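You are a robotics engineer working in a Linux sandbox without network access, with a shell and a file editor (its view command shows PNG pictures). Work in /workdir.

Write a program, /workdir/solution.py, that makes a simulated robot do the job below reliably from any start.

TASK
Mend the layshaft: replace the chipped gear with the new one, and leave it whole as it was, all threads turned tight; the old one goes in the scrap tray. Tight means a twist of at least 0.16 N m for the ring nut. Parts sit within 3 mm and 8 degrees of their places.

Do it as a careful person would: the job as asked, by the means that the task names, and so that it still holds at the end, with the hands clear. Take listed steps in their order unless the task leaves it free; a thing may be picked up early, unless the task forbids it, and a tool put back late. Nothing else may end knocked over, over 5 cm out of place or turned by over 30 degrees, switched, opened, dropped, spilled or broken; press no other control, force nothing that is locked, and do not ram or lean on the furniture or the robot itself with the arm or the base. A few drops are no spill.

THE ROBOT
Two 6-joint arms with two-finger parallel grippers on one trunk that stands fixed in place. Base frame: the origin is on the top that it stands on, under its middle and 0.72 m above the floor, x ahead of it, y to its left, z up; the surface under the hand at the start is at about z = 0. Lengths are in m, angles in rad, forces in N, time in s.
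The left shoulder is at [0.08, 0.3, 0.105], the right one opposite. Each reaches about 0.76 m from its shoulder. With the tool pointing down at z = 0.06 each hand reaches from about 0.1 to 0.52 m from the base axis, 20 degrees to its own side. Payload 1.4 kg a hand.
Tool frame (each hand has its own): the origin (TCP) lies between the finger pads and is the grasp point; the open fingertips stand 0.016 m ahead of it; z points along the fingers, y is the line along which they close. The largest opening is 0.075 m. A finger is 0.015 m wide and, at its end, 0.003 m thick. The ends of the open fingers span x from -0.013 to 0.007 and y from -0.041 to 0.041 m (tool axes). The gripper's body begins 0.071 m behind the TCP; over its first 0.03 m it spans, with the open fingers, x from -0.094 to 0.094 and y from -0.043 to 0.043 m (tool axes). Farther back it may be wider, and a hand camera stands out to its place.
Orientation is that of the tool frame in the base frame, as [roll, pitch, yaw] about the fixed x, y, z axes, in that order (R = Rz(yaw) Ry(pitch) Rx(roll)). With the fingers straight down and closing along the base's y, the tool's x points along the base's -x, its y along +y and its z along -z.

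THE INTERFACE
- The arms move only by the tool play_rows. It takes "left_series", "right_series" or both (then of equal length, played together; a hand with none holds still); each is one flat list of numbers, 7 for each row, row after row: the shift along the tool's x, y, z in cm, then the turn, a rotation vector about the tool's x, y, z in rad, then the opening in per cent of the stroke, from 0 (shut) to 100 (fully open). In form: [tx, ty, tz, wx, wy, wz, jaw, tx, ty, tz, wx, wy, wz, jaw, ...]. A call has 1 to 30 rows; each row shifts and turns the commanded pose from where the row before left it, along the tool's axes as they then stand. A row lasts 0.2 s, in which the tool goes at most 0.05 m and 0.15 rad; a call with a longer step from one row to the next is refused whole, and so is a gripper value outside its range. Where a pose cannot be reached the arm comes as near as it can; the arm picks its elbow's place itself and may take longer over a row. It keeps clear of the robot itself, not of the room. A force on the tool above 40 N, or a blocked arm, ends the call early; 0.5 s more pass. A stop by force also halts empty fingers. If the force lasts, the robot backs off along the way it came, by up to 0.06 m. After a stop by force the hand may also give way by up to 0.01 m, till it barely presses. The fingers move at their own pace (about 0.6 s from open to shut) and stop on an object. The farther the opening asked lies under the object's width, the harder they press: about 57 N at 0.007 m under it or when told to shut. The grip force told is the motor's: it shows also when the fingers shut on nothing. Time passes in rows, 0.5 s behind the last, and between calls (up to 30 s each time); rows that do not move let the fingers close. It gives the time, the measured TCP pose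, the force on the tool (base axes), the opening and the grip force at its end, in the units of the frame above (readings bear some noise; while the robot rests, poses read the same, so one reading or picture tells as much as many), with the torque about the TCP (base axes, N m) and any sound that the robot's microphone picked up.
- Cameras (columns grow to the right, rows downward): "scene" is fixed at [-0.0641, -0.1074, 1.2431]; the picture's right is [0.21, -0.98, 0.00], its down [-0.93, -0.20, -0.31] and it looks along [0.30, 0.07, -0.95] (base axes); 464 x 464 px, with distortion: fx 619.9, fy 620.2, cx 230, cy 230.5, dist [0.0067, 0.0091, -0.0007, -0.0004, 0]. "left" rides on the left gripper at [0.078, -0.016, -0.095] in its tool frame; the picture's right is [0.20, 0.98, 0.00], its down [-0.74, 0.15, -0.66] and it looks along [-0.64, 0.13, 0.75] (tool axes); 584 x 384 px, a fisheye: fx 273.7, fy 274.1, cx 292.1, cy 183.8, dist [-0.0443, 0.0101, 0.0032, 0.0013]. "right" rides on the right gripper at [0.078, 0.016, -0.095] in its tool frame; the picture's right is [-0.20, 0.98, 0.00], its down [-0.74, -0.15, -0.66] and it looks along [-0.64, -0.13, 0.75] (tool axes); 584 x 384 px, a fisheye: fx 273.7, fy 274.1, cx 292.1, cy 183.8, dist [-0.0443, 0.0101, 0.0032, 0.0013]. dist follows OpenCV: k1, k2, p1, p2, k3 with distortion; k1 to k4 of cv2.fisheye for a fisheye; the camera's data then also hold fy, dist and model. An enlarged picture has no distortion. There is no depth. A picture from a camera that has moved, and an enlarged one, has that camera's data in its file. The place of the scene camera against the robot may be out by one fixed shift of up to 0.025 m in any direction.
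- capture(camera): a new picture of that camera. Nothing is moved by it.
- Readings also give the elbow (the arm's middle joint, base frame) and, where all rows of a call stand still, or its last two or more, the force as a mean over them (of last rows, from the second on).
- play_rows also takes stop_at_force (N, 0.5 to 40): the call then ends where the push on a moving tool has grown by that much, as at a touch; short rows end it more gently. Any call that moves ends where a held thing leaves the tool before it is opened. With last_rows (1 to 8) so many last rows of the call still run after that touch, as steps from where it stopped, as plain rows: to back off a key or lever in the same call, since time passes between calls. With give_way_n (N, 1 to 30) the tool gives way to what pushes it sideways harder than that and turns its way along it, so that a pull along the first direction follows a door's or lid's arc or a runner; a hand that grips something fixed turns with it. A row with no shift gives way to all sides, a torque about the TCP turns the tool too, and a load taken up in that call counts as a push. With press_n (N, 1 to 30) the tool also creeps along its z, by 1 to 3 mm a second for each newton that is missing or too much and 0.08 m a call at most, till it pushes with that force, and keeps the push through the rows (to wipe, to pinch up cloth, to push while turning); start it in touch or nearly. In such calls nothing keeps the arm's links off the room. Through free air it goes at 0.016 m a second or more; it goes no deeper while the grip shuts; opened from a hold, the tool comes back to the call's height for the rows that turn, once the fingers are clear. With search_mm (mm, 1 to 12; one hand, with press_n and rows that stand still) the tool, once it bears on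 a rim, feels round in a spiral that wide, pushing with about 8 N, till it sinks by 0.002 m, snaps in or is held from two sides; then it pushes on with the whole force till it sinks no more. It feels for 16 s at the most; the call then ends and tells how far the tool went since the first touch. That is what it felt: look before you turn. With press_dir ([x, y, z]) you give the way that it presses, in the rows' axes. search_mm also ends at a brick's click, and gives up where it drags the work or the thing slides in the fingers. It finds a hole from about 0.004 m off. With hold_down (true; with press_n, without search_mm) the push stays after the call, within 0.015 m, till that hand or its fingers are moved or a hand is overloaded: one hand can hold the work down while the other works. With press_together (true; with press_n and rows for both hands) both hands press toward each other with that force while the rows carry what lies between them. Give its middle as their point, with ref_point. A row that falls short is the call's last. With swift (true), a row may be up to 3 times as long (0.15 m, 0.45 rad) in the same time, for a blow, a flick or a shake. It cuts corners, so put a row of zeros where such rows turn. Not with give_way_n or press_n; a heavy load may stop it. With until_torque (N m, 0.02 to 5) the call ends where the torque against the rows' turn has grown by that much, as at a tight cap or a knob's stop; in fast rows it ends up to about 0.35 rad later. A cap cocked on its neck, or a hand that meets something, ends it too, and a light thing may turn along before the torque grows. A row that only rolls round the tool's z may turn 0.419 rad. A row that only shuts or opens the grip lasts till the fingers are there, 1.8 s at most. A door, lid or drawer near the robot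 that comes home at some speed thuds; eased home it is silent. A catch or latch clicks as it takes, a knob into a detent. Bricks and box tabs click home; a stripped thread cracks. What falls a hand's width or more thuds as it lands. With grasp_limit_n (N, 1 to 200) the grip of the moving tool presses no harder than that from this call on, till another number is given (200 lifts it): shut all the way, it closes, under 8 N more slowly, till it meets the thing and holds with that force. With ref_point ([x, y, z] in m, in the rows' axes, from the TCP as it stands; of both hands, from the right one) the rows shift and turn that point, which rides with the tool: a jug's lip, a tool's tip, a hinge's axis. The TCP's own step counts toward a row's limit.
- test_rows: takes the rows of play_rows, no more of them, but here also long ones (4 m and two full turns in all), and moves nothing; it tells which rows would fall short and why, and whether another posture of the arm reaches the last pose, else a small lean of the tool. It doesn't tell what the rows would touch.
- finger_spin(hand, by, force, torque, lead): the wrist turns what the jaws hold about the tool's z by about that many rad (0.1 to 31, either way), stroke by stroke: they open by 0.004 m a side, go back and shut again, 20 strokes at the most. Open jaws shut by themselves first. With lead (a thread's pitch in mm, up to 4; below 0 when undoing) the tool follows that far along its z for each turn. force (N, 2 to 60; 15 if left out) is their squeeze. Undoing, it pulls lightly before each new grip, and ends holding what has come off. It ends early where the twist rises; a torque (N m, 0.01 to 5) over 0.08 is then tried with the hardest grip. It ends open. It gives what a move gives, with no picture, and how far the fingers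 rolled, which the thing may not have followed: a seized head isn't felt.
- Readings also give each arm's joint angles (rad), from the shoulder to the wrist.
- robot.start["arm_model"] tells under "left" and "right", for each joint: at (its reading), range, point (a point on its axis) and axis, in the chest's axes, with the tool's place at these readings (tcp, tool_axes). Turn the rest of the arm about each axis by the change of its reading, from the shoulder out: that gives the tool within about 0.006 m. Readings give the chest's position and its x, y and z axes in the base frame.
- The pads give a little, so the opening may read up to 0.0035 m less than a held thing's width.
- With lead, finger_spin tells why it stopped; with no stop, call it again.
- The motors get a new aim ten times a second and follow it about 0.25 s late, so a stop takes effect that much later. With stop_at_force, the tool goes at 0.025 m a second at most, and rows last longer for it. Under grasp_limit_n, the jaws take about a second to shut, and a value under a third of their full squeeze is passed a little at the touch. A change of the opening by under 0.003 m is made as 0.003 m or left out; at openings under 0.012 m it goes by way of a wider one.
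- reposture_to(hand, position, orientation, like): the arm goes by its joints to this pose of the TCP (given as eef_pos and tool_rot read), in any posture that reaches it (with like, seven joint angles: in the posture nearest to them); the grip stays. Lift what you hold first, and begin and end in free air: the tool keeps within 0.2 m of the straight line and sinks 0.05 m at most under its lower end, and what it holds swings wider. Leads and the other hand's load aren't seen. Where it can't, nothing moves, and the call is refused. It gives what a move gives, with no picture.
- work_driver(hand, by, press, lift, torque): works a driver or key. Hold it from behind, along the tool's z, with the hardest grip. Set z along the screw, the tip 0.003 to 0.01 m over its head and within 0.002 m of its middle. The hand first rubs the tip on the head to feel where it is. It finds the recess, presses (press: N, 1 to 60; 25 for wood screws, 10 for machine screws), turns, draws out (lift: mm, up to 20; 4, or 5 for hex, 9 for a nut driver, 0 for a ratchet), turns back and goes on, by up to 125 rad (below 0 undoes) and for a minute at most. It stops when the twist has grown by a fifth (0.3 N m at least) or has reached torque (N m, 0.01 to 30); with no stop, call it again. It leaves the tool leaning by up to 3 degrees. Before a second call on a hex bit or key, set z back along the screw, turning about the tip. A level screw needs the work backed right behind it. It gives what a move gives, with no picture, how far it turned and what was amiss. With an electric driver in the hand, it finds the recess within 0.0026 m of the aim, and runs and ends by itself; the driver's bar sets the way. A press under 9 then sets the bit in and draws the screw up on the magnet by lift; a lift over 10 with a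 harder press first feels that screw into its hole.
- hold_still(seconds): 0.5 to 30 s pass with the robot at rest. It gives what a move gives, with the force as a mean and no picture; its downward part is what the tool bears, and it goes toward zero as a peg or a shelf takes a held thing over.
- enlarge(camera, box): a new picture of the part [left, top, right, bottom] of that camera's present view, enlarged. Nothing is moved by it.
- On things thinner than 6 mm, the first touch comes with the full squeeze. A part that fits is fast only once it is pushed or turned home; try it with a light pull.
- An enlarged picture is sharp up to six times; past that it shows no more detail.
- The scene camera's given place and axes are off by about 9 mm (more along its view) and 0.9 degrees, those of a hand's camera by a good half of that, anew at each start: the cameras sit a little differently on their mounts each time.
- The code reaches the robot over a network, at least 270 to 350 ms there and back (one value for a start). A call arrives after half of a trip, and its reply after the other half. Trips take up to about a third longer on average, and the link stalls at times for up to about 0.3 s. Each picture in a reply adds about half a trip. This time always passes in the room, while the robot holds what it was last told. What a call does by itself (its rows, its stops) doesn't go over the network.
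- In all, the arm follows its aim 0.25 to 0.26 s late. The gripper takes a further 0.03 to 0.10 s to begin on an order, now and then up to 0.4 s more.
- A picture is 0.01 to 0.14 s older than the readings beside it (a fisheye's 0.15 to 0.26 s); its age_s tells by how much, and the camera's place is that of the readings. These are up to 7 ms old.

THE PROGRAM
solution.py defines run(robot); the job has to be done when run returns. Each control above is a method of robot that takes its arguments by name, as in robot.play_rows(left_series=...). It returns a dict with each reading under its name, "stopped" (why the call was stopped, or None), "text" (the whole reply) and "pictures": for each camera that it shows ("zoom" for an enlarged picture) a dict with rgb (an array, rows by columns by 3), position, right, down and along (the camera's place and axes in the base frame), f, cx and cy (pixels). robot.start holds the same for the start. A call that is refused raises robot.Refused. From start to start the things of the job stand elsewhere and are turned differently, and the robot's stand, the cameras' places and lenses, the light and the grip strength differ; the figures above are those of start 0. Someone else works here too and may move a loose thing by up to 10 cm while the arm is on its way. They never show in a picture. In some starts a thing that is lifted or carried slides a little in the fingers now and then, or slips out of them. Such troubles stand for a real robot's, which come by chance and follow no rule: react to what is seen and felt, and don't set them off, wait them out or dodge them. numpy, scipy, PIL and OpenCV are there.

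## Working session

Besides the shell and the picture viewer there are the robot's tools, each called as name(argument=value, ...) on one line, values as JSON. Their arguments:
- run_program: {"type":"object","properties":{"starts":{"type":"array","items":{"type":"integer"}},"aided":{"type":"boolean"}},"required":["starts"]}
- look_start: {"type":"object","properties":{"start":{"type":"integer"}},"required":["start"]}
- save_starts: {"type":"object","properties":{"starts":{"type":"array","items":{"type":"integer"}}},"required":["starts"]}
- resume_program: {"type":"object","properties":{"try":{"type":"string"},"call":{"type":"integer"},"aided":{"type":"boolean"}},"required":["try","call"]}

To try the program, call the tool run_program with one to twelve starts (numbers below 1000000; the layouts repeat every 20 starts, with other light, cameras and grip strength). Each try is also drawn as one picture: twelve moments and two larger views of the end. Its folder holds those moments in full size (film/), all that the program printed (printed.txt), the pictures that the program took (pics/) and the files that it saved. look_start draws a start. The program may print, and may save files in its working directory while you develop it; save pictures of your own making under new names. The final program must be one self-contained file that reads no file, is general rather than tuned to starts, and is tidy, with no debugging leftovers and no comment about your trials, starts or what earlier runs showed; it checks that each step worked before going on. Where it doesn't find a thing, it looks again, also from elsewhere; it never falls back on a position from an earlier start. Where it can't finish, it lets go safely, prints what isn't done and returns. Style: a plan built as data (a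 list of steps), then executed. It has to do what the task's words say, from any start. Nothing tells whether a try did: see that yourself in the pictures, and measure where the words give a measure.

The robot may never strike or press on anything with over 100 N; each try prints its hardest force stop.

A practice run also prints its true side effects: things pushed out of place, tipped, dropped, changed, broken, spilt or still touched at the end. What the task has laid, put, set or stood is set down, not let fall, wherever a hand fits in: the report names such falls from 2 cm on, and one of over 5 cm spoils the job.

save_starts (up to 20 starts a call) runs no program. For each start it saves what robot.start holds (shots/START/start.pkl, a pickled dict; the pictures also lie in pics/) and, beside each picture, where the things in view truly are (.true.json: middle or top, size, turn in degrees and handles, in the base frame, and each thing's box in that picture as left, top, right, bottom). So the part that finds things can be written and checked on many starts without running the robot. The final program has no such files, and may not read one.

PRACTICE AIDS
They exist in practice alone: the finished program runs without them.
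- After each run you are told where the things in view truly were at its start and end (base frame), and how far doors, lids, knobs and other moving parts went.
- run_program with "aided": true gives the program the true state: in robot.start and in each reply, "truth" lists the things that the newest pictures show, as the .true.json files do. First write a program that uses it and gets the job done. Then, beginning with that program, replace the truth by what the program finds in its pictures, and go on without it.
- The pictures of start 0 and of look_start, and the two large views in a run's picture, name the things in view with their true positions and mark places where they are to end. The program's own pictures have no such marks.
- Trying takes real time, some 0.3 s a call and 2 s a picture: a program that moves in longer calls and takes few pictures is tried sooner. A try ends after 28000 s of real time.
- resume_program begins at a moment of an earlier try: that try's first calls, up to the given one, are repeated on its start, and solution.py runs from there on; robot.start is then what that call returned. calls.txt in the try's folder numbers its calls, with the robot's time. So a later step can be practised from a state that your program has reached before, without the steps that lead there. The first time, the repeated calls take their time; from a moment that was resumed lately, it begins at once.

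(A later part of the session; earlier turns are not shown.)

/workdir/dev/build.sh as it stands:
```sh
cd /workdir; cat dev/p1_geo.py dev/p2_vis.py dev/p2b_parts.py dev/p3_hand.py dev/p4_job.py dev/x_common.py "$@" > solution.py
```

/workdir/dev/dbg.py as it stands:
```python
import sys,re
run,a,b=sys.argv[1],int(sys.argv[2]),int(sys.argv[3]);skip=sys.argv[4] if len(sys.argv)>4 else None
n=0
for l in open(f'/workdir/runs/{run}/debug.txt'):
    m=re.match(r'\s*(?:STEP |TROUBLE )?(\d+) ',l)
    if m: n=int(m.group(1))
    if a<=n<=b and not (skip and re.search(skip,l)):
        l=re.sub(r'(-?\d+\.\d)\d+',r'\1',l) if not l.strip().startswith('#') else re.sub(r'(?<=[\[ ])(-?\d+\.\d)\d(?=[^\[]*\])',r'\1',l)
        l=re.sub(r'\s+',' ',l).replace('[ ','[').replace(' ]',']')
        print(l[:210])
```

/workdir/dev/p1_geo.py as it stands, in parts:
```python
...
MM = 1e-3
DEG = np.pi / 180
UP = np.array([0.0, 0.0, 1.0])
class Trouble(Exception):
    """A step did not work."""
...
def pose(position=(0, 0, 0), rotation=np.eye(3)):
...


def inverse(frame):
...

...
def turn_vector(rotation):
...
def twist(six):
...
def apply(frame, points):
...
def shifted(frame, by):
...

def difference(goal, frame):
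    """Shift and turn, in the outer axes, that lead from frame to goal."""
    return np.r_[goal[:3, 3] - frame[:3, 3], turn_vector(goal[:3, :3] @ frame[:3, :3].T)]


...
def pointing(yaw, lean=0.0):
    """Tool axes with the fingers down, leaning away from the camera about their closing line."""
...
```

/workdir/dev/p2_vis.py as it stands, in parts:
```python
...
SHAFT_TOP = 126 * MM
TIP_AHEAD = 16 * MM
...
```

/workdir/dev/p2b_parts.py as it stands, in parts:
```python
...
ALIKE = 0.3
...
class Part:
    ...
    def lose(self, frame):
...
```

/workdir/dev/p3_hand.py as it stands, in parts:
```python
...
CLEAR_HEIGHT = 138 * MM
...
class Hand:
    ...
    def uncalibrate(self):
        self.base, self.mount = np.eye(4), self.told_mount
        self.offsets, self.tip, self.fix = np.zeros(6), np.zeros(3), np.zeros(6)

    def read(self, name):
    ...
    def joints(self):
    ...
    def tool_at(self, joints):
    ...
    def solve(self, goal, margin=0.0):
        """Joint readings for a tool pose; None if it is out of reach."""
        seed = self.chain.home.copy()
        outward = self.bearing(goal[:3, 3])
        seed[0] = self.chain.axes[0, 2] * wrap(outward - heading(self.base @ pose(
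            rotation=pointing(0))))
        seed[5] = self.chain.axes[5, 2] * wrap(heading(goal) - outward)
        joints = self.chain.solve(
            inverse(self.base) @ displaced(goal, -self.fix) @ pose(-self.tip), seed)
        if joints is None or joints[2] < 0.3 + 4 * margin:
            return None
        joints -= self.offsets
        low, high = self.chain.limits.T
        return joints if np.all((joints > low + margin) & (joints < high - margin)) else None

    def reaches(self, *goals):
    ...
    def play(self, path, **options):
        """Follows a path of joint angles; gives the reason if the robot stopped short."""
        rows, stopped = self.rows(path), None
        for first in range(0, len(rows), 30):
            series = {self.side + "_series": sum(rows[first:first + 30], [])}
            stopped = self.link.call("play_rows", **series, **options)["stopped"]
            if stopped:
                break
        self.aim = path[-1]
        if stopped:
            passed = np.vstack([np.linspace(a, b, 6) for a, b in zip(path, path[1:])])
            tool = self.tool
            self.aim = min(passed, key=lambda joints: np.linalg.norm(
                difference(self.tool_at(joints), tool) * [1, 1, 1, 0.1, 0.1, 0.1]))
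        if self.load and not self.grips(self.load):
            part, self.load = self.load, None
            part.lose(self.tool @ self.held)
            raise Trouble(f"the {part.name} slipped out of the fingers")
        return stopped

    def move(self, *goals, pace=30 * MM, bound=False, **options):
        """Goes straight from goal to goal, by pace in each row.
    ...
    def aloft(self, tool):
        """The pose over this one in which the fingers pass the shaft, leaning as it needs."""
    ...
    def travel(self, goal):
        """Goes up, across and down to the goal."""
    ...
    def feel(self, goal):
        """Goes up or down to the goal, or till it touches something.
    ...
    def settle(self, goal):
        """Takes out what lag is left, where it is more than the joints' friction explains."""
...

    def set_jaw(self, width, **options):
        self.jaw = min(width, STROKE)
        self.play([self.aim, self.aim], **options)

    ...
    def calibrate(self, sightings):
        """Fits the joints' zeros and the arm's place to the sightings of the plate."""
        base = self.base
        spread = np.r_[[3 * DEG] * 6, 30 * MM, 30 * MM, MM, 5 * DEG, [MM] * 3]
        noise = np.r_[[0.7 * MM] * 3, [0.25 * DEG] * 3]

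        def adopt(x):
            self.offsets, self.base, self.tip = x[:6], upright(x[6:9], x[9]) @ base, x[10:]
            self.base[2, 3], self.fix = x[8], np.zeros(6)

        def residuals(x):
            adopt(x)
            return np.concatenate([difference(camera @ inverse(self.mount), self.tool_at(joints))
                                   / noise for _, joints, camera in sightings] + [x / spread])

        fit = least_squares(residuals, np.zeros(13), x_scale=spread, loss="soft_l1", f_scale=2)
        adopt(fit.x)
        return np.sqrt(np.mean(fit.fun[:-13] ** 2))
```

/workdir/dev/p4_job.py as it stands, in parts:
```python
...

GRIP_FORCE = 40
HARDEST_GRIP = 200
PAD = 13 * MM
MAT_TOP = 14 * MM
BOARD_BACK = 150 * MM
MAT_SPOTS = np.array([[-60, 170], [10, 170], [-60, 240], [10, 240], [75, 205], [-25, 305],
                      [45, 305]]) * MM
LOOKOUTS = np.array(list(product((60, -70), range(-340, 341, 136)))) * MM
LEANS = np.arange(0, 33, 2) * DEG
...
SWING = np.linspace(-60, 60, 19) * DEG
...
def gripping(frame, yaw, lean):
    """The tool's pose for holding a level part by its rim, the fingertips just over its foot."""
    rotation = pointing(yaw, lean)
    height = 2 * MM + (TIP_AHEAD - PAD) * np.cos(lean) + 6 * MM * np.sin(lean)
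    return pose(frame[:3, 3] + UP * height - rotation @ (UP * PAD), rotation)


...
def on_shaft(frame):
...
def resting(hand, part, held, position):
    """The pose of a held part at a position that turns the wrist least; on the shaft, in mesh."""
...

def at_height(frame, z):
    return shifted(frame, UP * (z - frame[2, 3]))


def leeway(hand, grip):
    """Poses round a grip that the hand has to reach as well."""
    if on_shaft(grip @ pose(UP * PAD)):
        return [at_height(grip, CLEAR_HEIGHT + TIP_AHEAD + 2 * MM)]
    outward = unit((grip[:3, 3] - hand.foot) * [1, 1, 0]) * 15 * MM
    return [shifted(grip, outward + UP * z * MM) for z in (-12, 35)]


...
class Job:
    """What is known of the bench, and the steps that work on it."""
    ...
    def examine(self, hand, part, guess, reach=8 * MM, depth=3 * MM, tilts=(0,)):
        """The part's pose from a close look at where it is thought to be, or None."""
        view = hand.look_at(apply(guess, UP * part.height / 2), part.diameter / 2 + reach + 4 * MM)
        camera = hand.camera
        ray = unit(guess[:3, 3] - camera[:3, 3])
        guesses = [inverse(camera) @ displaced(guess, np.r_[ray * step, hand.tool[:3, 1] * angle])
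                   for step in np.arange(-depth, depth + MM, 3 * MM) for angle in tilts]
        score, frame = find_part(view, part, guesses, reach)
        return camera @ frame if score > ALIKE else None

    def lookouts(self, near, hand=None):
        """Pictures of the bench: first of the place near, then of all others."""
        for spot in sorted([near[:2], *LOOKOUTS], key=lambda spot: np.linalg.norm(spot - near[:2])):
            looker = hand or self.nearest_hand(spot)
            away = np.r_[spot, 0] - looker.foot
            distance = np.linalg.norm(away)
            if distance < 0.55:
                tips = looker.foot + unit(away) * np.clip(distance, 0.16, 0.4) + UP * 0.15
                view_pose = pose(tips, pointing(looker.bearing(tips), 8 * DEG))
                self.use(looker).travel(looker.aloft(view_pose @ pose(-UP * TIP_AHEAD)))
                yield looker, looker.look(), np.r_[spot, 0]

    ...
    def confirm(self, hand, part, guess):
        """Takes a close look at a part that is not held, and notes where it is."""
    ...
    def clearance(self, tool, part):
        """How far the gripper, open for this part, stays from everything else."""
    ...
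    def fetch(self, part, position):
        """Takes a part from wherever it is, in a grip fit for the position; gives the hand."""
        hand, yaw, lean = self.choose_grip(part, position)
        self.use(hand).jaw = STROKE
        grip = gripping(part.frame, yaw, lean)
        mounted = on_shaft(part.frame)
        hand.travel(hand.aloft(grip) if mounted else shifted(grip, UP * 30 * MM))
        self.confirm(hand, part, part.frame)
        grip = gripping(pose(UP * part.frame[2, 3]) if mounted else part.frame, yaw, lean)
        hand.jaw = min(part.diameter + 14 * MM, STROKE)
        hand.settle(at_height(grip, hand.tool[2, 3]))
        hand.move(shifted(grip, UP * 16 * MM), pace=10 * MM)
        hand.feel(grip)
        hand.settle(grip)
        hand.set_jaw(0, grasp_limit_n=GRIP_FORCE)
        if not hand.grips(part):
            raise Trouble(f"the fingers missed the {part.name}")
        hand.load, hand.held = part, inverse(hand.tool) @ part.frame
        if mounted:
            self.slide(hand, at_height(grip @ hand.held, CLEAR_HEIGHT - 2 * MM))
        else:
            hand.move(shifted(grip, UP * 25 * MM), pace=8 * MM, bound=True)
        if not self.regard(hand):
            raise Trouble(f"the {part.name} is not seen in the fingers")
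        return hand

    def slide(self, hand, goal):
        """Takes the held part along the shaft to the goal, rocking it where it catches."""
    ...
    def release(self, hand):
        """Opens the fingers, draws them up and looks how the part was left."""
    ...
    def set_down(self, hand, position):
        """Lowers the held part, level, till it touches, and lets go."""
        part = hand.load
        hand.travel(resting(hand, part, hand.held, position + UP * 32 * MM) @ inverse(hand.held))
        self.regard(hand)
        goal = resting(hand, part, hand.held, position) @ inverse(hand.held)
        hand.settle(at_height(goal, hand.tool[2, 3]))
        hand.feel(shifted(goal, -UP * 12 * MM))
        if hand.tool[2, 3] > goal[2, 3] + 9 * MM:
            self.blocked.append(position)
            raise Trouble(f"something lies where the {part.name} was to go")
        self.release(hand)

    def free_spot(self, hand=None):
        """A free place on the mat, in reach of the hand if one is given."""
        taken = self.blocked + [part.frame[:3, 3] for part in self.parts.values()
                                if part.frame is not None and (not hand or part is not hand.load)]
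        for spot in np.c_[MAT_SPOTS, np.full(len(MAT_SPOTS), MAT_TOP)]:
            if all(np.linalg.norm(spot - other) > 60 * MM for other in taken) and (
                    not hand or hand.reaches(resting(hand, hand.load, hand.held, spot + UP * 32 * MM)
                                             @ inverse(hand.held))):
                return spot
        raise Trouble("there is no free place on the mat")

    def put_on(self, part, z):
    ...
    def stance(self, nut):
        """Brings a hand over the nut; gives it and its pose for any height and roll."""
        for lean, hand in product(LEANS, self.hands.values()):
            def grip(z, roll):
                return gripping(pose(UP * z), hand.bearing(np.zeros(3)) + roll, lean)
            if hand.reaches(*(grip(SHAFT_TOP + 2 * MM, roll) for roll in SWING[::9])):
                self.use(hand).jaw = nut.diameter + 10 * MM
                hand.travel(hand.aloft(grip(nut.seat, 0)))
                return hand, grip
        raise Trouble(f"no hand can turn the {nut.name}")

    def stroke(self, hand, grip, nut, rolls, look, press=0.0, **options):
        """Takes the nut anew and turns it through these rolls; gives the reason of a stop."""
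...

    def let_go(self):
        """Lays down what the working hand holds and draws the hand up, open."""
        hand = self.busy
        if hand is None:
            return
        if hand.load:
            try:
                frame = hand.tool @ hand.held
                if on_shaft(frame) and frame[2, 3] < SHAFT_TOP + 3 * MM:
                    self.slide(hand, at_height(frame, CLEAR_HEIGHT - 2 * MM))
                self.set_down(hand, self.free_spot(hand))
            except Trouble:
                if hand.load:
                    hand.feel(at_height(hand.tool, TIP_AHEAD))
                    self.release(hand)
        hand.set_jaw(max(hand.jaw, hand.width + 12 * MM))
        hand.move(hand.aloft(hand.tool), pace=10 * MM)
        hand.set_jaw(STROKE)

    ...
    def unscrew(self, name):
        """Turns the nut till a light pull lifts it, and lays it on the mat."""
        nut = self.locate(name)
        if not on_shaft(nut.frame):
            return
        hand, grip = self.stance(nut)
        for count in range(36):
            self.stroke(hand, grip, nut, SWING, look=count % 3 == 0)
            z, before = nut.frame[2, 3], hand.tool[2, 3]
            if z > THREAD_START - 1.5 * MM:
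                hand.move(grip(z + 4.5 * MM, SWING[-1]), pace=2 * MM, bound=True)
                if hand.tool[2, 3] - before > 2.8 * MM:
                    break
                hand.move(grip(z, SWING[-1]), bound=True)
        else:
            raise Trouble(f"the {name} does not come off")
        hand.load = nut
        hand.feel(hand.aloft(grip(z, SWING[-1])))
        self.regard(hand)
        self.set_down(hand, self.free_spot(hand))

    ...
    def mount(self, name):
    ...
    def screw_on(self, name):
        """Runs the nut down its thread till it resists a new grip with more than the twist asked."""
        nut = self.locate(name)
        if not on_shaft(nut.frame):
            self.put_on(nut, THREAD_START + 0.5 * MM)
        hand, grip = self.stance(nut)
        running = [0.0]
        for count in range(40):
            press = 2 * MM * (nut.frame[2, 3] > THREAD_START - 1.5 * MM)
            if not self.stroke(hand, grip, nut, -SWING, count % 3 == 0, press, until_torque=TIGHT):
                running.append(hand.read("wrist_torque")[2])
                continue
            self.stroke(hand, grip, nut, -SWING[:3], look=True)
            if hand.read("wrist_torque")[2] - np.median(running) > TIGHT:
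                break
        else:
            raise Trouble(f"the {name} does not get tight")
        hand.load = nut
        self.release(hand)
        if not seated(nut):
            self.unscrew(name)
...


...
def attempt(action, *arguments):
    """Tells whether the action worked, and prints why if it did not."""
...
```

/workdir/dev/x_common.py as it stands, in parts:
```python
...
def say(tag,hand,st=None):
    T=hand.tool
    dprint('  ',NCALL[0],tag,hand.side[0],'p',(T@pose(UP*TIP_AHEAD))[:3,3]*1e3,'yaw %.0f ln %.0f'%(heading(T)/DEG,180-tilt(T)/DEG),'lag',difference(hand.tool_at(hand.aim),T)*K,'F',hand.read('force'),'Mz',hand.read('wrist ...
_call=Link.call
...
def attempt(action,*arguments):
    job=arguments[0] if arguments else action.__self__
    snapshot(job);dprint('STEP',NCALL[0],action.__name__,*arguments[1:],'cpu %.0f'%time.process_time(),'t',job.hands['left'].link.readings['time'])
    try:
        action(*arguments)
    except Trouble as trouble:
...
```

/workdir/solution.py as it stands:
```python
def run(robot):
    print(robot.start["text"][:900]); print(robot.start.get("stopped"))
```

```bash
cd /workdir; for r in "0 252 262" "0 336 346" "0 371 382" "8 181 195" "8 303 313"; do set -- $r; echo "== $r"; python3 dev/dbg.py 017_start$1 $2 $3 'plate|let_go|settle' | cut -c1-185; done
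```

```text
== 0 252 262
 253 put_on/fetch/set_jaw r p [109.6 -115.4 12.3] yaw 13 ln 12 lag [-1.1 0.1 -0.2 0.0 0.5 -0.0] F [2.9 2.4 2.8] Mz 0.0 w 50.2 35.2 
 254 put_on/fetch r p [108.5 -116.1 32.6] yaw 13 ln 12 lag [-0.0 0.8 4.5 0.1 0.3 -0.0] F [0.8 -1.4 -3.4] Mz -0.0 w 50.2 35.2 
 #62 new gear 0.86 [106.0 -116.8 29.6] tilt [-0.0 0.5] yaw 107.1 in tool [3.2 -0.0 18.3] true [106. -117. 31.] 107.0 0 
 256 put_on/travel r p [106.0 -114.3 140.0] yaw 13 ln 13 lag [-0.8 2.2 -2. -0.1 0.2 0.9] F [-2.5 -0.9 -0.8] Mz 0.0 w 9.3 0.0 EXC 
TROUBLE 256 the new gear slipped out of the fingers 
STEP 259 mount new gear cpu 28 t 509.5 
 260 lookouts/travel r p [84.6 -129.7 149.1] yaw 33 ln 10 lag [-1.5 1.1 0.8 0.0 0.1 0.4] F [5.4 4.1 3.4] Mz -0.0 w 74.9 0.1 
 #64 new gear 0.95 [102.2 -104.6 9.1] tilt [-0.0 0.3] yaw 114.5 in tool [-3.3 11.6 158.7] true [101. -104. 12.] 115.0 0 
== 0 336 346
 336 fetch/feel l p [10.1 169.9 14.6] yaw -18 ln 4 lag [-1. -0.2 0.5 0.0 -0.0 0.1] F [-0.3 -0.1 2.3] Mz -0.0 w 49.0 0.0 
 337 put_on/fetch/set_jaw l p [9.6 169.4 14.4] yaw -18 ln 4 lag [-0.4 0.2 0.6 0.1 0.1 0.1] F [4.2 -1.5 4.5] Mz 0.0 w 33.8 37.8 
 338 put_on/fetch l p [10.7 168.4 37.2] yaw -18 ln 4 lag [-1.5 1.1 2.9 0.1 0.2 0.2] F [0.2 0.1 -3.4] Mz -0.0 w 33.8 37.9 
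 #96 bearing 0.88 [9.9 168.7 35.5] tilt [-0.1 -0.2] yaw 117.1 in tool [0.9 -0.0 17.6] true [8. 171. 36.5] -63.0 0 
 340 put_on/travel l p [9.1 139.7 140.4] yaw -23 ln 4 lag [-0.1 0.5 -2.4 -0.0 -0.0 0.5] F [4.2 -2.4 2.2] Mz 0.0 w 0.6 0.1 EXC 
TROUBLE 340 the bearing slipped out of the fingers 
STEP 343 mount bearing cpu 48 t 644.3 
 344 lookouts/travel l p [7.9 140.3 149.1] yaw -23 ln 8 lag [0.3 -0.2 0.8 -0.1 -0.3 -0.2] F [-3.4 0.7 -2.9] Mz 0.0 w 75.0 0.0 
 #98 bearing 0.92 [11.1 171.0 13.4] tilt [0.1 -0.2] yaw -0.0 in tool [27.1 29.5 149.2] true [9. 170. 14.5] -59.0 0 
== 0 371 382
 371 put_on/fetch l p [-61.6 168.5 30.8] yaw -24 ln 4 lag [0.6 1.1 0.3 -0.0 -0.1 0.4] F [0.1 2.5 2.] Mz -0.0 w 46.7 0.1 
 372 fetch/feel l p [-61.1 168.2 16.7] yaw -24 ln 4 lag [0.0 1.3 -1.6 -0.0 -0.1 0.4] F [-0.7 1. 2.] Mz 0.0 w 41.8 0.1 
 374 put_on/fetch/set_jaw l p [-61.7 169.5 14.5] yaw -23 ln 4 lag [0.7 0.0 0.5 -0.0 -0.0 -0.0] F [0.3 -0.1 0.2] Mz 0.0 w 26.8 34.3 
 375 put_on/fetch l p [-61.2 170.7 38.8] yaw -23 ln 4 lag [0.3 -1.0 0.0 -0.1 0.0 -0.2] F [-1.2 -0.2 -1.8] Mz -0.0 w 11.8 0.0 EXC 
TROUBLE 375 the ring nut slipped out of the fingers 
STEP 378 screw_on ring nut cpu 52 t 693.8 
 379 lookouts/travel l p [-62.4 171.7 149.6] yaw -23 ln 8 lag [1.5 -0.7 0.3 -0.2 -0.4 0.0] F [-0.4 0.1 -3.] Mz -0.0 w 75.0 0.0 
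 #111 ring nut 0.75 [-61.9 168.7 11.9] tilt [0.4 -0.8] yaw -0.0 in tool [16.5 -2.5 152.7] true [-64. 166. 14.5] -30.0 0 
 382 fetch/travel l p [-61.2 170.0 43.4] yaw -23 ln 4 lag [-0.4 -1.3 0.9 0.2 0.3 -0.5] F [0.8 -0.3 1.7] Mz 0.0 w 75.0 0.0 
 #112 ring nut 0.56 [-62.2 166.9 13.1] tilt [1.6 -1.0] yaw -0.0 in tool [2. -3.1 46.2] true [-64. 166. 14.5] -30.0 0 
== 8 181 195
 182 set_aside/fetch l p [-0.3 -0.2 108.3] yaw -59 ln 10 lag [0.4 -0.1 -0.1 -0.2 -0.3 -0.0] F [4.5 -5.8 2.8] Mz 0.0 w 56.6 0.1 
 183 fetch/feel l p [-0.4 -0.8 93.6] yaw -59 ln 10 lag [0.6 0.4 -1.4 -0.1 -0.2 0.0] F [4.4 -6.9 1.5] Mz 0.0 w 56.6 0.0 
 184 set_aside/fetch/set_jaw l p [-0.1 -0.4 94.3] yaw -59 ln 10 lag [0.3 0.0 -2.1 -0.0 -0.0 0.1] F [-2.6 4.8 0.1] Mz 0.0 w 42.2 37.3 
 185 slide/feel l p [0.1 -0.5 108.9] yaw -59 ln 10 lag [0.1 0.1 0.0 0. 0.0 0.0] F [1.4 0.5 -0.2] Mz 0.0 w 14.4 18.1 EXC 
TROUBLE 185 the small gear slipped out of the fingers 
STEP 188 set_aside small gear cpu 14 t 391.6 
 189 park/travel l p [130.3 341.7 116.7] yaw 3 ln 1 lag [1.5 0.8 -1.2 0.0 0.0 -0.1] F [0.8 0.3 2.] Mz 0.0 w 74.5 0.1 
 190 search_shaft/travel r p [1.8 1.2 139.1] yaw 50 ln 1 lag [-1.6 -1.1 -1.1 -0.2 0.5 0.3] F [-1.6 -1.1 -0.9] Mz -0.0 w 74.9 0.1 
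 #41 small gear 0.80 [0.6 0.4 89.1] tilt [0.0 -0.1] yaw -91.7 in tool [1.3 0.7 65.1] true [0. 0. 90.] -92.0 0 
 193 park/travel r p [124.4 -251.3 116.0] yaw 1 ln 5 lag [0.7 0.4 -0.4 -0.1 -0.5 -0.4] F [-1.1 -0.5 0.5] Mz 0.0 w 74.9 0.0 
 194 fetch/travel l p [0.9 0.8 138.8] yaw -59 ln 10 lag [-0. -0.8 -0.7 0.1 0.2 -0.2] F [-3. 5.1 -2.2] Mz 0.0 w 74.5 0.0 
 #43 small gear 0.70 [0.6 0.0 89.2] tilt [0.0 0.0] yaw -91.7 in tool [8.5 -1.2 65.3] true [0. 0. 90.] -92.0 0 
== 8 303 313
 304 put_on/fetch/set_jaw l p [-58. 239.3 14.3] yaw -36 ln 10 lag [-1.0 0.6 -0.5 0.1 -0.0 -0.0] F [0.4 0.6 -1.1] Mz -0.0 w 42.2 37.8 
 305 put_on/fetch l p [-58.1 239.4 37.1] yaw -36 ln 10 lag [-0.9 0.5 1.5 0.0 -0.1 -0.0] F [0.1 -0.5 -2.8] Mz -0.0 w 42.2 37.8 
 #81 small gear 0.79 [-59.5 240.6 33.5] tilt [0.2 0.0] yaw -68.8 in tool [2.4 0.1 19.1] true [-63. 240. 37.] -69.0 0 
 307 put_on/travel l p [-51.7 203.5 138.7] yaw -40 ln 10 lag [3.1 -1.4 -0.4 -0.0 0.0 0.0] F [0.3 -0.4 -0.8] Mz 0.0 w 10.6 0.0 EXC 
TROUBLE 307 the small gear slipped out of the fingers 
STEP 310 mount small gear cpu 41 t 606.1 
 311 lookouts/travel l p [-51.9 205.6 149.6] yaw -43 ln 8 lag [-1.1 -0.7 0.3 -0.0 0.0 -0.2] F [-3.1 1.7 -3.7] Mz 0.0 w 74.9 0.1 
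 #83 small gear 0.97 [-60.8 242.2 9.3] tilt [0.4 -0.2] yaw 106.8 in tool [50.7 20.5 150.5] true [-64. 240. 14.] -73.0 0 
```

```bash
cd /workdir; for r in "13 176 183" "13 328 352" "5 222 232"; do set -- $r; echo "== $r"; python3 dev/dbg.py 017_start$1 $2 $3 'plate|let_go' | cut -c1-165; done
```

```text
== 13 176 183
 176 slide/feel l p [1.4 -2.0 141.5] yaw -50 ln 5 lag [-1.2 1.7 -0.5 0.5 0.2 0.3] F [-4.9 5.4 -4.] Mz 0.0 w 42.1 33.0 
 #40 small gear 0.75 [0.8 -1.3 139.2] tilt [0.0 0.0] yaw 90.0 in tool [1.0 0.0 18.2] true [0. -1. 140.] -90.0 0 
 178 set_down/travel l p [-58.6 242.7 55.7] yaw -5 ln 5 lag [-0.4 -2.6 -7.4 -0.6 0.2 -0.2] F [0. 0.2 0.5] Mz 0.0 w 42.1 32.9 
 #41 small gear 0.71 [-59.3 242.9 53.3] tilt [-0.3 -0.9] yaw 135.6 in tool [0.9 0.1 18.3] true [-65. 242. 56.] -44.0 1 
 180 set_down/settle l p [-59.6 240.2 54.6] yaw -5 ln 4 lag [0.3 -0.5 1.1 0.0 -0.1 0.0] F [-1.3 -2. 0.1] Mz 0.0 w 42.1 33.1 
 181 set_down/feel l p [-59.4 240.2 53.0] yaw -5 ln 4 lag [0.1 -0.4 -48.7 0.0 -0.1 0.0] F [0.6 -0.4 3.3] Mz 0.0 w 42.1 33.4 
TROUBLE 181 something lies where the small gear was to go 
 182 set_down/travel l p [9.1 239.6 44.5] yaw -4 ln 5 lag [1.6 0.1 3.8 0.2 0.0 0.3] F [0.1 -1.1 0.9] Mz -0.0 w 42.1 32.7 
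 #42 small gear 0.75 [8.3 239.8 42.2] tilt [-0.1 0.2] yaw 136.6 in tool [0.9 0.1 18.3] true [3. 241. 45.] -44.0 1 
== 13 328 352
 328 slide/feel l p [-2.2 -0.3 113.9] yaw -50 ln 4 lag [2.0 1.4 -0.1 -0.1 -0.0 0.3] F [-4.1 4.2 -2.] Mz 0.0 w 33.8 33.0 stopped in row 3 (left hand): the force on th
 329 put_on/slide l p [-2.2 -0.0 112.7] yaw -50 ln 4 lag [1.7 0.7 -1.3 -0.5 -0.2 0.3] F [2.8 -4.2 8.9] Mz -0.0 w 33.8 33.1 
 330 slide/feel l p [-1.6 0.0 103.2] yaw -51 ln 4 lag [1.3 0.6 -2.0 -0.6 0.1 0.5] F [5.6 -3.7 7.1] Mz 0.0 w 33.8 32.8 
 331 put_on/release/set_jaw l p [-2.2 0.8 101.8] yaw -51 ln 4 lag [1.9 -0.1 -0.6 -0.7 0.0 0.5] F [2.3 -1.4 2.5] Mz 0.0 w 44.8 0.0 
 332 put_on/release l p [-2.1 -0.8 137.7] yaw -51 ln 4 lag [1.8 1.5 0.2 -0.3 0.3 0.6] F [-3. 4. -3.7] Mz -0.0 w 44.8 0.1 
 333 put_on/release/set_jaw l p [-2.9 -1.7 137.7] yaw -51 ln 4 lag [2.5 2.3 0.2 -0.2 0. 0.5] F [-2.7 3.4 -1.8] Mz -0.0 w 74.9 0.1 
 #98 bearing 0.70 [-0.3 -0.1 102.3] tilt [-0.0 -0.1] yaw 89.6 in tool [3.1 2.8 51.7] true [0. 0. 102.5] -91.0 0 
STEP 335 screw_on ring nut cpu 44 t 658.0 
 336 fetch/travel l p [-59.2 173.0 44.6] yaw -28 ln 4 lag [1.0 -2.1 -1.0 -0.1 -0.4 -0.2] F [0.7 0.3 1.8] Mz 0.0 w 74.9 0.0 
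 #99 ring nut 0.55 [-56.6 171.4 11.8] tilt [1.2 -1.5] yaw 80.5 in tool [-1.0 -0.2 48.8] true [-61. 169. 14.5] -32.0 0 
 338 fetch/settle l p [-56.4 170.2 44.6] yaw -28 ln 4 lag [-0.0 1.1 -0.0 -0. -0.0 0.1] F [-3. 1.7 -0.7] Mz -0.0 w 41.8 0.1 
 339 put_on/fetch l p [-56.3 169.9 29.0] yaw -28 ln 4 lag [-0.0 1.3 1.2 0.1 0.1 0.1] F [-0.5 0.3 1.3] Mz -0.0 w 41.8 0.1 
 340 fetch/feel l p [-55.6 170.1 14.9] yaw -28 ln 4 lag [-0.7 1.1 -0.6 0.1 0.2 0.0] F [0.4 -1.6 1.3] Mz 0.0 w 41.8 0.0 
 341 put_on/fetch/set_jaw l p [-56.2 170.3 14.0] yaw -28 ln 4 lag [-0.1 0.9 0.2 0.1 0.1 -0.1] F [-3.7 1.2 -1.] Mz 0.0 w 0.0 0.1 
TROUBLE 341 the fingers missed the ring nut 
STEP 344 screw_on ring nut cpu 45 t 677.5 
 345 fetch/travel l p [-59.1 171.3 46.0] yaw -28 ln 4 lag [2.6 0.0 -1.7 -0.1 -0.3 0.1] F [0. -0.3 2.] Mz -0.0 w 74.5 0.1 
 #100 ring nut 0.12 [-58.9 164.8 6.2] tilt [3.6 -0.7] yaw 80.6 in tool [-0.7 -5.5 55.9] true [-84. 115. 13.5] -32.0 8 
TROUBLE 346 the ring nut is not where it should be 
STEP 349 screw_on ring nut cpu 46 t 685.6 
 350 lookouts/travel l p [-56.4 170.2 150.2] yaw -28 ln 8 lag [-0.2 1.1 -0.2 -0.0 -0.2 0.0] F [2.4 -1.8 2.] Mz -0.0 w 74.5 0.1 
 #102 ring nut 0.78 [-78.6 118.6 11.8] tilt [-2.6 -9.0] yaw 0.2 in tool [14.2 -55.7 153.8] true [-84. 115. 13.5] -32.0 8 
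== 5 222 232
STEP 224 set_aside bearing cpu 17 t 463.1 
 225 park/travel r p [79.5 -244.2 116.9] yaw -3 ln 2 lag [-0.0 -0.6 -1.8 -0.2 0.4 0.0] F [-1.3 0. 1.5] Mz 0.0 w 74.8 0.1 
 226 fetch/travel l p [0.4 -0.9 138.6] yaw -53 ln 14 lag [-0.0 0.3 -0.6 0.0 -0.2 -0.2] F [-4.1 5.3 -3.6] Mz 0.0 w 75.0 0.0 
 #56 bearing 0.65 [-0.0 0.2 102.5] tilt [-0.0 0.0] yaw 90.0 in tool [9.8 1.4 50.8] true [0. 0. 102.5] -90.0 0 
 229 set_aside/fetch l p [-0.2 0.5 119.4] yaw -53 ln 14 lag [0.6 -1.0 2.5 -0.2 -0.1 -0.1] F [-1.8 1.9 -2.2] Mz -0.0 w 49.0 0.1 
 230 fetch/feel l p [0.1 -0.0 104.3] yaw -53 ln 14 lag [0.2 -0.4 1.6 -0.1 -0.1 -0.1] F [3.9 -6.5 2.6] Mz 0.0 w 49.0 0.1 
 231 set_aside/fetch/set_jaw l p [-0.0 0.5 103.7] yaw -53 ln 14 lag [0.5 -1.1 2.2 -0.0 0. 0.1] F [-2.9 2.6 0.4] Mz 0.0 w 41.8 36.0 
TROUBLE 231 the fingers missed the bearing 
```

```bash
cd /workdir
cat > dev/x8.py <<'E'
def run(robot):
    job=Job(robot);h=job.hands['left'];T0=h.tool
    for b,yaw,lean in((0,0,0),(0,0,15),(-30,-30,0),(0,-60,0),(-70,-70,0)):
        out=[]
        for r in (0.2,0.18,0.17,0.16,0.15,0.13):
            g=pose(h.foot+r*np.array([np.cos(b*DEG),np.sin(b*DEG),0])+UP*0.004,pointing(yaw*DEG,lean*DEG))@pose(-UP*TIP_AHEAD)
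            fr=[T0,at_height(g,0.1),g];rows=[]
            for a,c in zip(fr,fr[1:]):
                s=inverse(a)@c;rows+=[*(s[:3,3]*100),*turn_vector(s[:3,:3]),100]
            t=robot.test_rows(left_series=[float(x) for x in rows])['text']
            if 'short' in t and 'no row' not in t: out.append((r,t[:230],h.solve(g)));break
        print(b,yaw,lean,out or t[:100])
E
sh dev/build.sh dev/x8.py
```

```text
(no output)
```

run_program(starts=[13], aided=true)

```text
start 13: the program ran to its end; ended at 8 s after 20 calls; force stops 0; side effects: none; picture: runs/019_start13/film.png
truly, at the start (base frame, m): large gear middle [0.27, 0.05, 0.052], turned -90.0 degrees; new gear middle [0.361, -0.097, 0.018], turned -174.0 degrees; small gear middle [0.27, 0.05, 0.096], turned -90.0 degrees; bronze spacer middle [0.27, 0.05, 0.085], turned -90.0 degrees; shaft bearing middle [0.27, 0.05, 0.108], turned -90.0 degrees; ring nut middle [0.27, 0.05, 0.119], turned -90.0 degrees; chipped gear middle [0.27, 0.05, 0.074], turned -90.0 degrees; scrap tray top [0.29, -0.24, 0.016], turned -90.0 degrees; scrap tray middle [0.29, -0.24, 0.026], turned -90.0 degrees; leaflet middle [0.541, 0.041, 0.133], turned -89.0 degrees; gearbox board middle [0.275, 0.05, 0.01], turned -90.0 degrees; splined shaft middle [0.27, 0.05, 0.069], turned -90.0 degrees; mudguard middle [0.453, -0.598, 0.069], turned -90.0 degrees; polish pot middle [0.606, -0.645, 0.015], turned -90.0 degrees; old engine middle [0.286, -0.706, 0.132], turned -90.0 degrees
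truly, at the end (base frame, m): large gear middle [0.27, 0.05, 0.052], turned -90.0 degrees; new gear middle [0.361, -0.097, 0.018], turned -174.0 degrees; small gear middle [0.27, 0.05, 0.096], turned -90.0 degrees; bronze spacer middle [0.27, 0.05, 0.085], turned -90.0 degrees; shaft bearing middle [0.27, 0.05, 0.108], turned -90.0 degrees; ring nut middle [0.27, 0.05, 0.119], turned -90.0 degrees; chipped gear middle [0.27, 0.05, 0.074], turned -90.0 degrees; scrap tray top [0.29, -0.24, 0.016], turned -90.0 degrees; scrap tray middle [0.29, -0.24, 0.026], turned -90.0 degrees; leaflet middle [0.541, 0.041, 0.133], turned -89.0 degrees; gearbox board middle [0.275, 0.05, 0.01], turned -90.0 degrees; splined shaft middle [0.27, 0.05, 0.069], turned -90.0 degrees; mudguard middle [0.453, -0.598, 0.069], turned -90.0 degrees; polish pot middle [0.606, -0.645, 0.015], turned -90.0 degrees; old engine middle [0.286, -0.706, 0.132], turned -90.0 degrees
0 0 0 [(0.16, "left hand would fall short: row 2 (row 2: the arm would meet the robot's body; short by 0.019 m and 0.0 rad; no clear posture reaches the last pose from here; it does with the tool turned by [-0.192, 0.192, 0.0] rad about the base", array([ 0.  , -0.17,  2.41,  0.9 ,  1.57,  0.  ]))]
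0 0 15 [(0.18, "left hand would fall short: row 2 (row 2: the arm would meet the robot's body; short by 0.052 m and 0.0 rad; no clear posture reaches the last pose from here; it does with the tool turned by [-0.175, 0.192, -0.052] rad about the b", array([ 0.  , -0.39,  2.55,  0.72,  1.57,  0.  ]))]
-30 -30 0 [(0.16, "left hand would fall short: row 2 (row 2: the arm would meet the robot's body; short by 0.019 m and 0.0 rad; no clear posture reaches the last pose from here; it does with the tool turned by [-0.07, 0.244, 0.0] rad about the base ", array([ 0.52, -0.17,  2.41,  0.9 ,  1.57,  0.  ]))]
0 -60 0 every row is in reach
-70 -70 0 [(0.16, "left hand would fall short: row 2 (row 2: the arm would meet the robot's body; short by 0.015 m and 0.0 rad; no clear posture reaches the last pose from here; it does with the tool turned by [0.105, 0.244, 0.0] rad about the base ", array([ 1.22, -0.17,  2.41,  0.9 ,  1.57,  0.  ]))]
```

```bash
cd /workdir; python3 - <<'E'
def sub(fn,*pairs):
    s=open(fn).read()
    for a,b in pairs:
        assert s.count(a)==1,(fn,a,s.count(a))
        s=s.replace(a,b)
    open(fn,'w').write(s)
sub('dev/p3_hand.py',
('''        self.base, self.mount = np.eye(4), self.told_mount
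''','''        self.base, self.mount, self.doubt = np.eye(4), self.told_mount, 4 * DEG
'''),
('''        if joints is None or joints[2] < 0.3 + 4 * margin:
            return None
        joints -= self.offsets
        low, high = self.chain.limits.T
        return joints if np.all((joints > low + margin) & (joints < high - margin)) else None
''','''        camera_to_foot = np.linalg.norm((apply(goal, self.mount[:3, 3]) - self.foot)[:2])
        if joints is None or joints[2] < 0.3 + 4 * margin or camera_to_foot < 0.085 + margin / 2:
            return None
        low, high = self.chain.limits.T
        both = np.array([joints, joints - self.offsets])
        return both[1] if np.minimum(both - low, high - both).min() > margin + self.doubt else None
'''),
('''        self.aim = path[-1]
        if stopped:
            passed = np.vstack([np.linspace(a, b, 6) for a, b in zip(path, path[1:])])
            tool = self.tool
''','''        self.aim, tool = path[-1], self.tool
        if np.linalg.norm((self.tool_at(self.aim) - tool)[:3, 3]) > 14 * MM:
            stopped = stopped or "fell short"
        if stopped:
            passed = np.vstack([np.linspace(a, b, 6) for a, b in zip(path, path[1:])])
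'''),
('''            part.lose(self.tool @ self.held)
''','''            part.lose(self.tool_at(path[0]) @ self.held)
'''),
('''        adopt(fit.x)
''','''        adopt(fit.x)
        self.doubt = 0.0
'''),
('''    def set_jaw(''','''    def descend(self, goal):
        """Lines the open fingers up over the goal and lowers them to it."""
        self.settle(at_height(goal, self.tool[2, 3]))
        self.move(shifted(goal, UP * 16 * MM), pace=10 * MM)
        self.feel(goal)
        if np.linalg.norm((goal - self.tool)[:3, 3]) > 6 * MM:
            raise Trouble(f"the {self.side} hand is held up on its way down")

    def set_jaw('''),
)
sub('dev/p1_geo.py',
('''def difference(''','''def at_height(frame, z):
    return shifted(frame, UP * (z - frame[2, 3]))


def difference('''))
sub('dev/p4_job.py',
('''def at_height(frame, z):
    return shifted(frame, UP * (z - frame[2, 3]))


''',''),
('''MAT_SPOTS = np.array([[-60, 170], [10, 170], [-60, 240], [10, 240], [75, 205], [-25, 305],
                      [45, 305]]) * MM
''','''SPOTS = np.array([[-60, 170, 14], [10, 170, 14], [10, 240, 14], [-60, 240, 14], [75, 205, 14],
                  [-25, 305, 14], [45, 305, 14], [-108, 20, 12], [-108, -45, 12]]) * MM
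'''),
('''    height = 2 * MM + (TIP''','''    height = 3 * MM + (TIP'''),
('''        return [at_height(grip, CLEAR_HEIGHT + TIP_AHEAD + 2 * MM)]
''','''        raised = at_height(grip, CLEAR_HEIGHT + TIP_AHEAD + 2 * MM)
        return [raised, raised @ twist([0, 0, 0, 0, 3 * DEG, 0])]
'''),
("np.clip(distance, 0.16, 0.4)","np.clip(distance, 0.21, 0.4)"),
('''        hand.settle(at_height(grip, hand.tool[2, 3]))
        hand.move(shifted(grip, UP * 16 * MM), pace=10 * MM)
        hand.feel(grip)
        hand.settle(grip)
''','''        hand.descend(grip)
        hand.settle(grip)
'''),
('''        """A free place on the mat, in reach of the hand if one is given."""''','''        """A free place on the mat or the board, in reach of the hand if one is given."""'''),
('''        for spot in np.c_[MAT_SPOTS, np.full(len(MAT_SPOTS), MAT_TOP)]:
            if all(np.linalg.norm(spot - other) > 60 * MM for other in taken) and (
                    not hand or hand.reaches(resting(hand, hand.load, hand.held, spot + UP * 32 * MM)
                                             @ inverse(hand.held))):
                return spot
        raise Trouble("there is no free place on the mat")
''','''        for spot in SPOTS:
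            if all(np.linalg.norm(spot - other) > 60 * MM for other in taken):
                if hand is None:
                    return spot
                grip = resting(hand, hand.load, hand.held, spot) @ inverse(hand.held)
                if hand.reaches(grip, *leeway(hand, grip)) and self.clearance(grip, hand.load) > 5 * MM:
                    return spot
        raise Trouble("there is no free place to lay it down")
'''),
('''                hand.travel(hand.aloft(grip(nut.seat, 0)))
                return hand, grip
''','''                hand.travel(hand.aloft(grip(nut.seat, 0)))
                self.confirm(hand, nut, nut.frame)
                hand.descend(grip(max(nut.frame[2, 3], nut.seat), 0))
                return hand, grip
'''),
("look=count % 3 == 0)","look=count % 3 == 2)"),
("-SWING, count % 3 == 0,","-SWING, count % 3 == 2,"),
('''            try:
                frame = hand.tool @ hand.held
                if on_shaft(frame) and frame[2, 3] < SHAFT_TOP + 3 * MM:
                    self.slide(hand, at_height(frame, CLEAR_HEIGHT - 2 * MM))
                self.set_down(hand, self.free_spot(hand))
            except Trouble:
                if hand.load:
                    hand.feel(at_height(hand.tool, TIP_AHEAD))
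                    self.release(hand)
''','''            attempt(self.lay_by, hand)
        if hand.load:
            hand.feel(at_height(hand.tool, TIP_AHEAD))
            attempt(self.release, hand)
'''),
('''    def let_go(self):''','''    def lay_by(self, hand):
        """Takes the held part off the shaft, if it is on it, and lays it on a free place."""
        frame = hand.tool @ hand.held
        if on_shaft(frame) and frame[2, 3] < SHAFT_TOP + 3 * MM:
            self.slide(hand, at_height(frame, CLEAR_HEIGHT - 2 * MM))
        while hand.load:
            self.set_down(hand, self.free_spot(hand))

    def let_go(self):'''),
('''        hand.settle(at_height(goal, hand.tool[2, 3]))
        hand.feel(shifted(goal, -UP * 12 * MM))
''','''        hand.settle(at_height(goal, hand.tool[2, 3]))
        hand.feel(shifted(goal, -UP * 12 * MM))
'''),
("return camera @ frame if score > ALIKE else None","return camera @ frame if score > (ALIKE if on_shaft(guess) or hand.load else PLAINLY_ALIKE) else None"),
("GRIP_FORCE = 40\n","PLAINLY_ALIKE = 0.45\nGRIP_FORCE = 40\n"),
('''        while hand.load:
            self.set_down(hand, self.free_spot(hand))
''','''        self.set_down(hand, self.free_spot(hand))
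'''),
('''        if hand.load:
            attempt(self.lay_by, hand)
''','''        for _ in range(3):
            if hand.load:
                attempt(self.lay_by, hand)
'''),
)
sub('dev/x_common.py',
('''    job=arguments[0] if arguments else action.__self__
''','''    job=getattr(action,'__self__',None) or arguments[0]
'''),
("'lag',difference","'q4 %.2f'%hand.joints[3],'lag',difference"),
)
E
grep -n "hand.held = \|def let_go" -A0 dev/p4_job.py; sh dev/build.sh; python3 -c "import solution"
```

```text
194:            part.frame, hand.held = frame, inverse(hand.tool) @ frame
--
245:        hand.load, hand.held = part, inverse(hand.tool) @ part.frame
--
352:        hand.held = inverse(hand.tool) @ pose(UP * z)
--
364:    def let_go(self):
```

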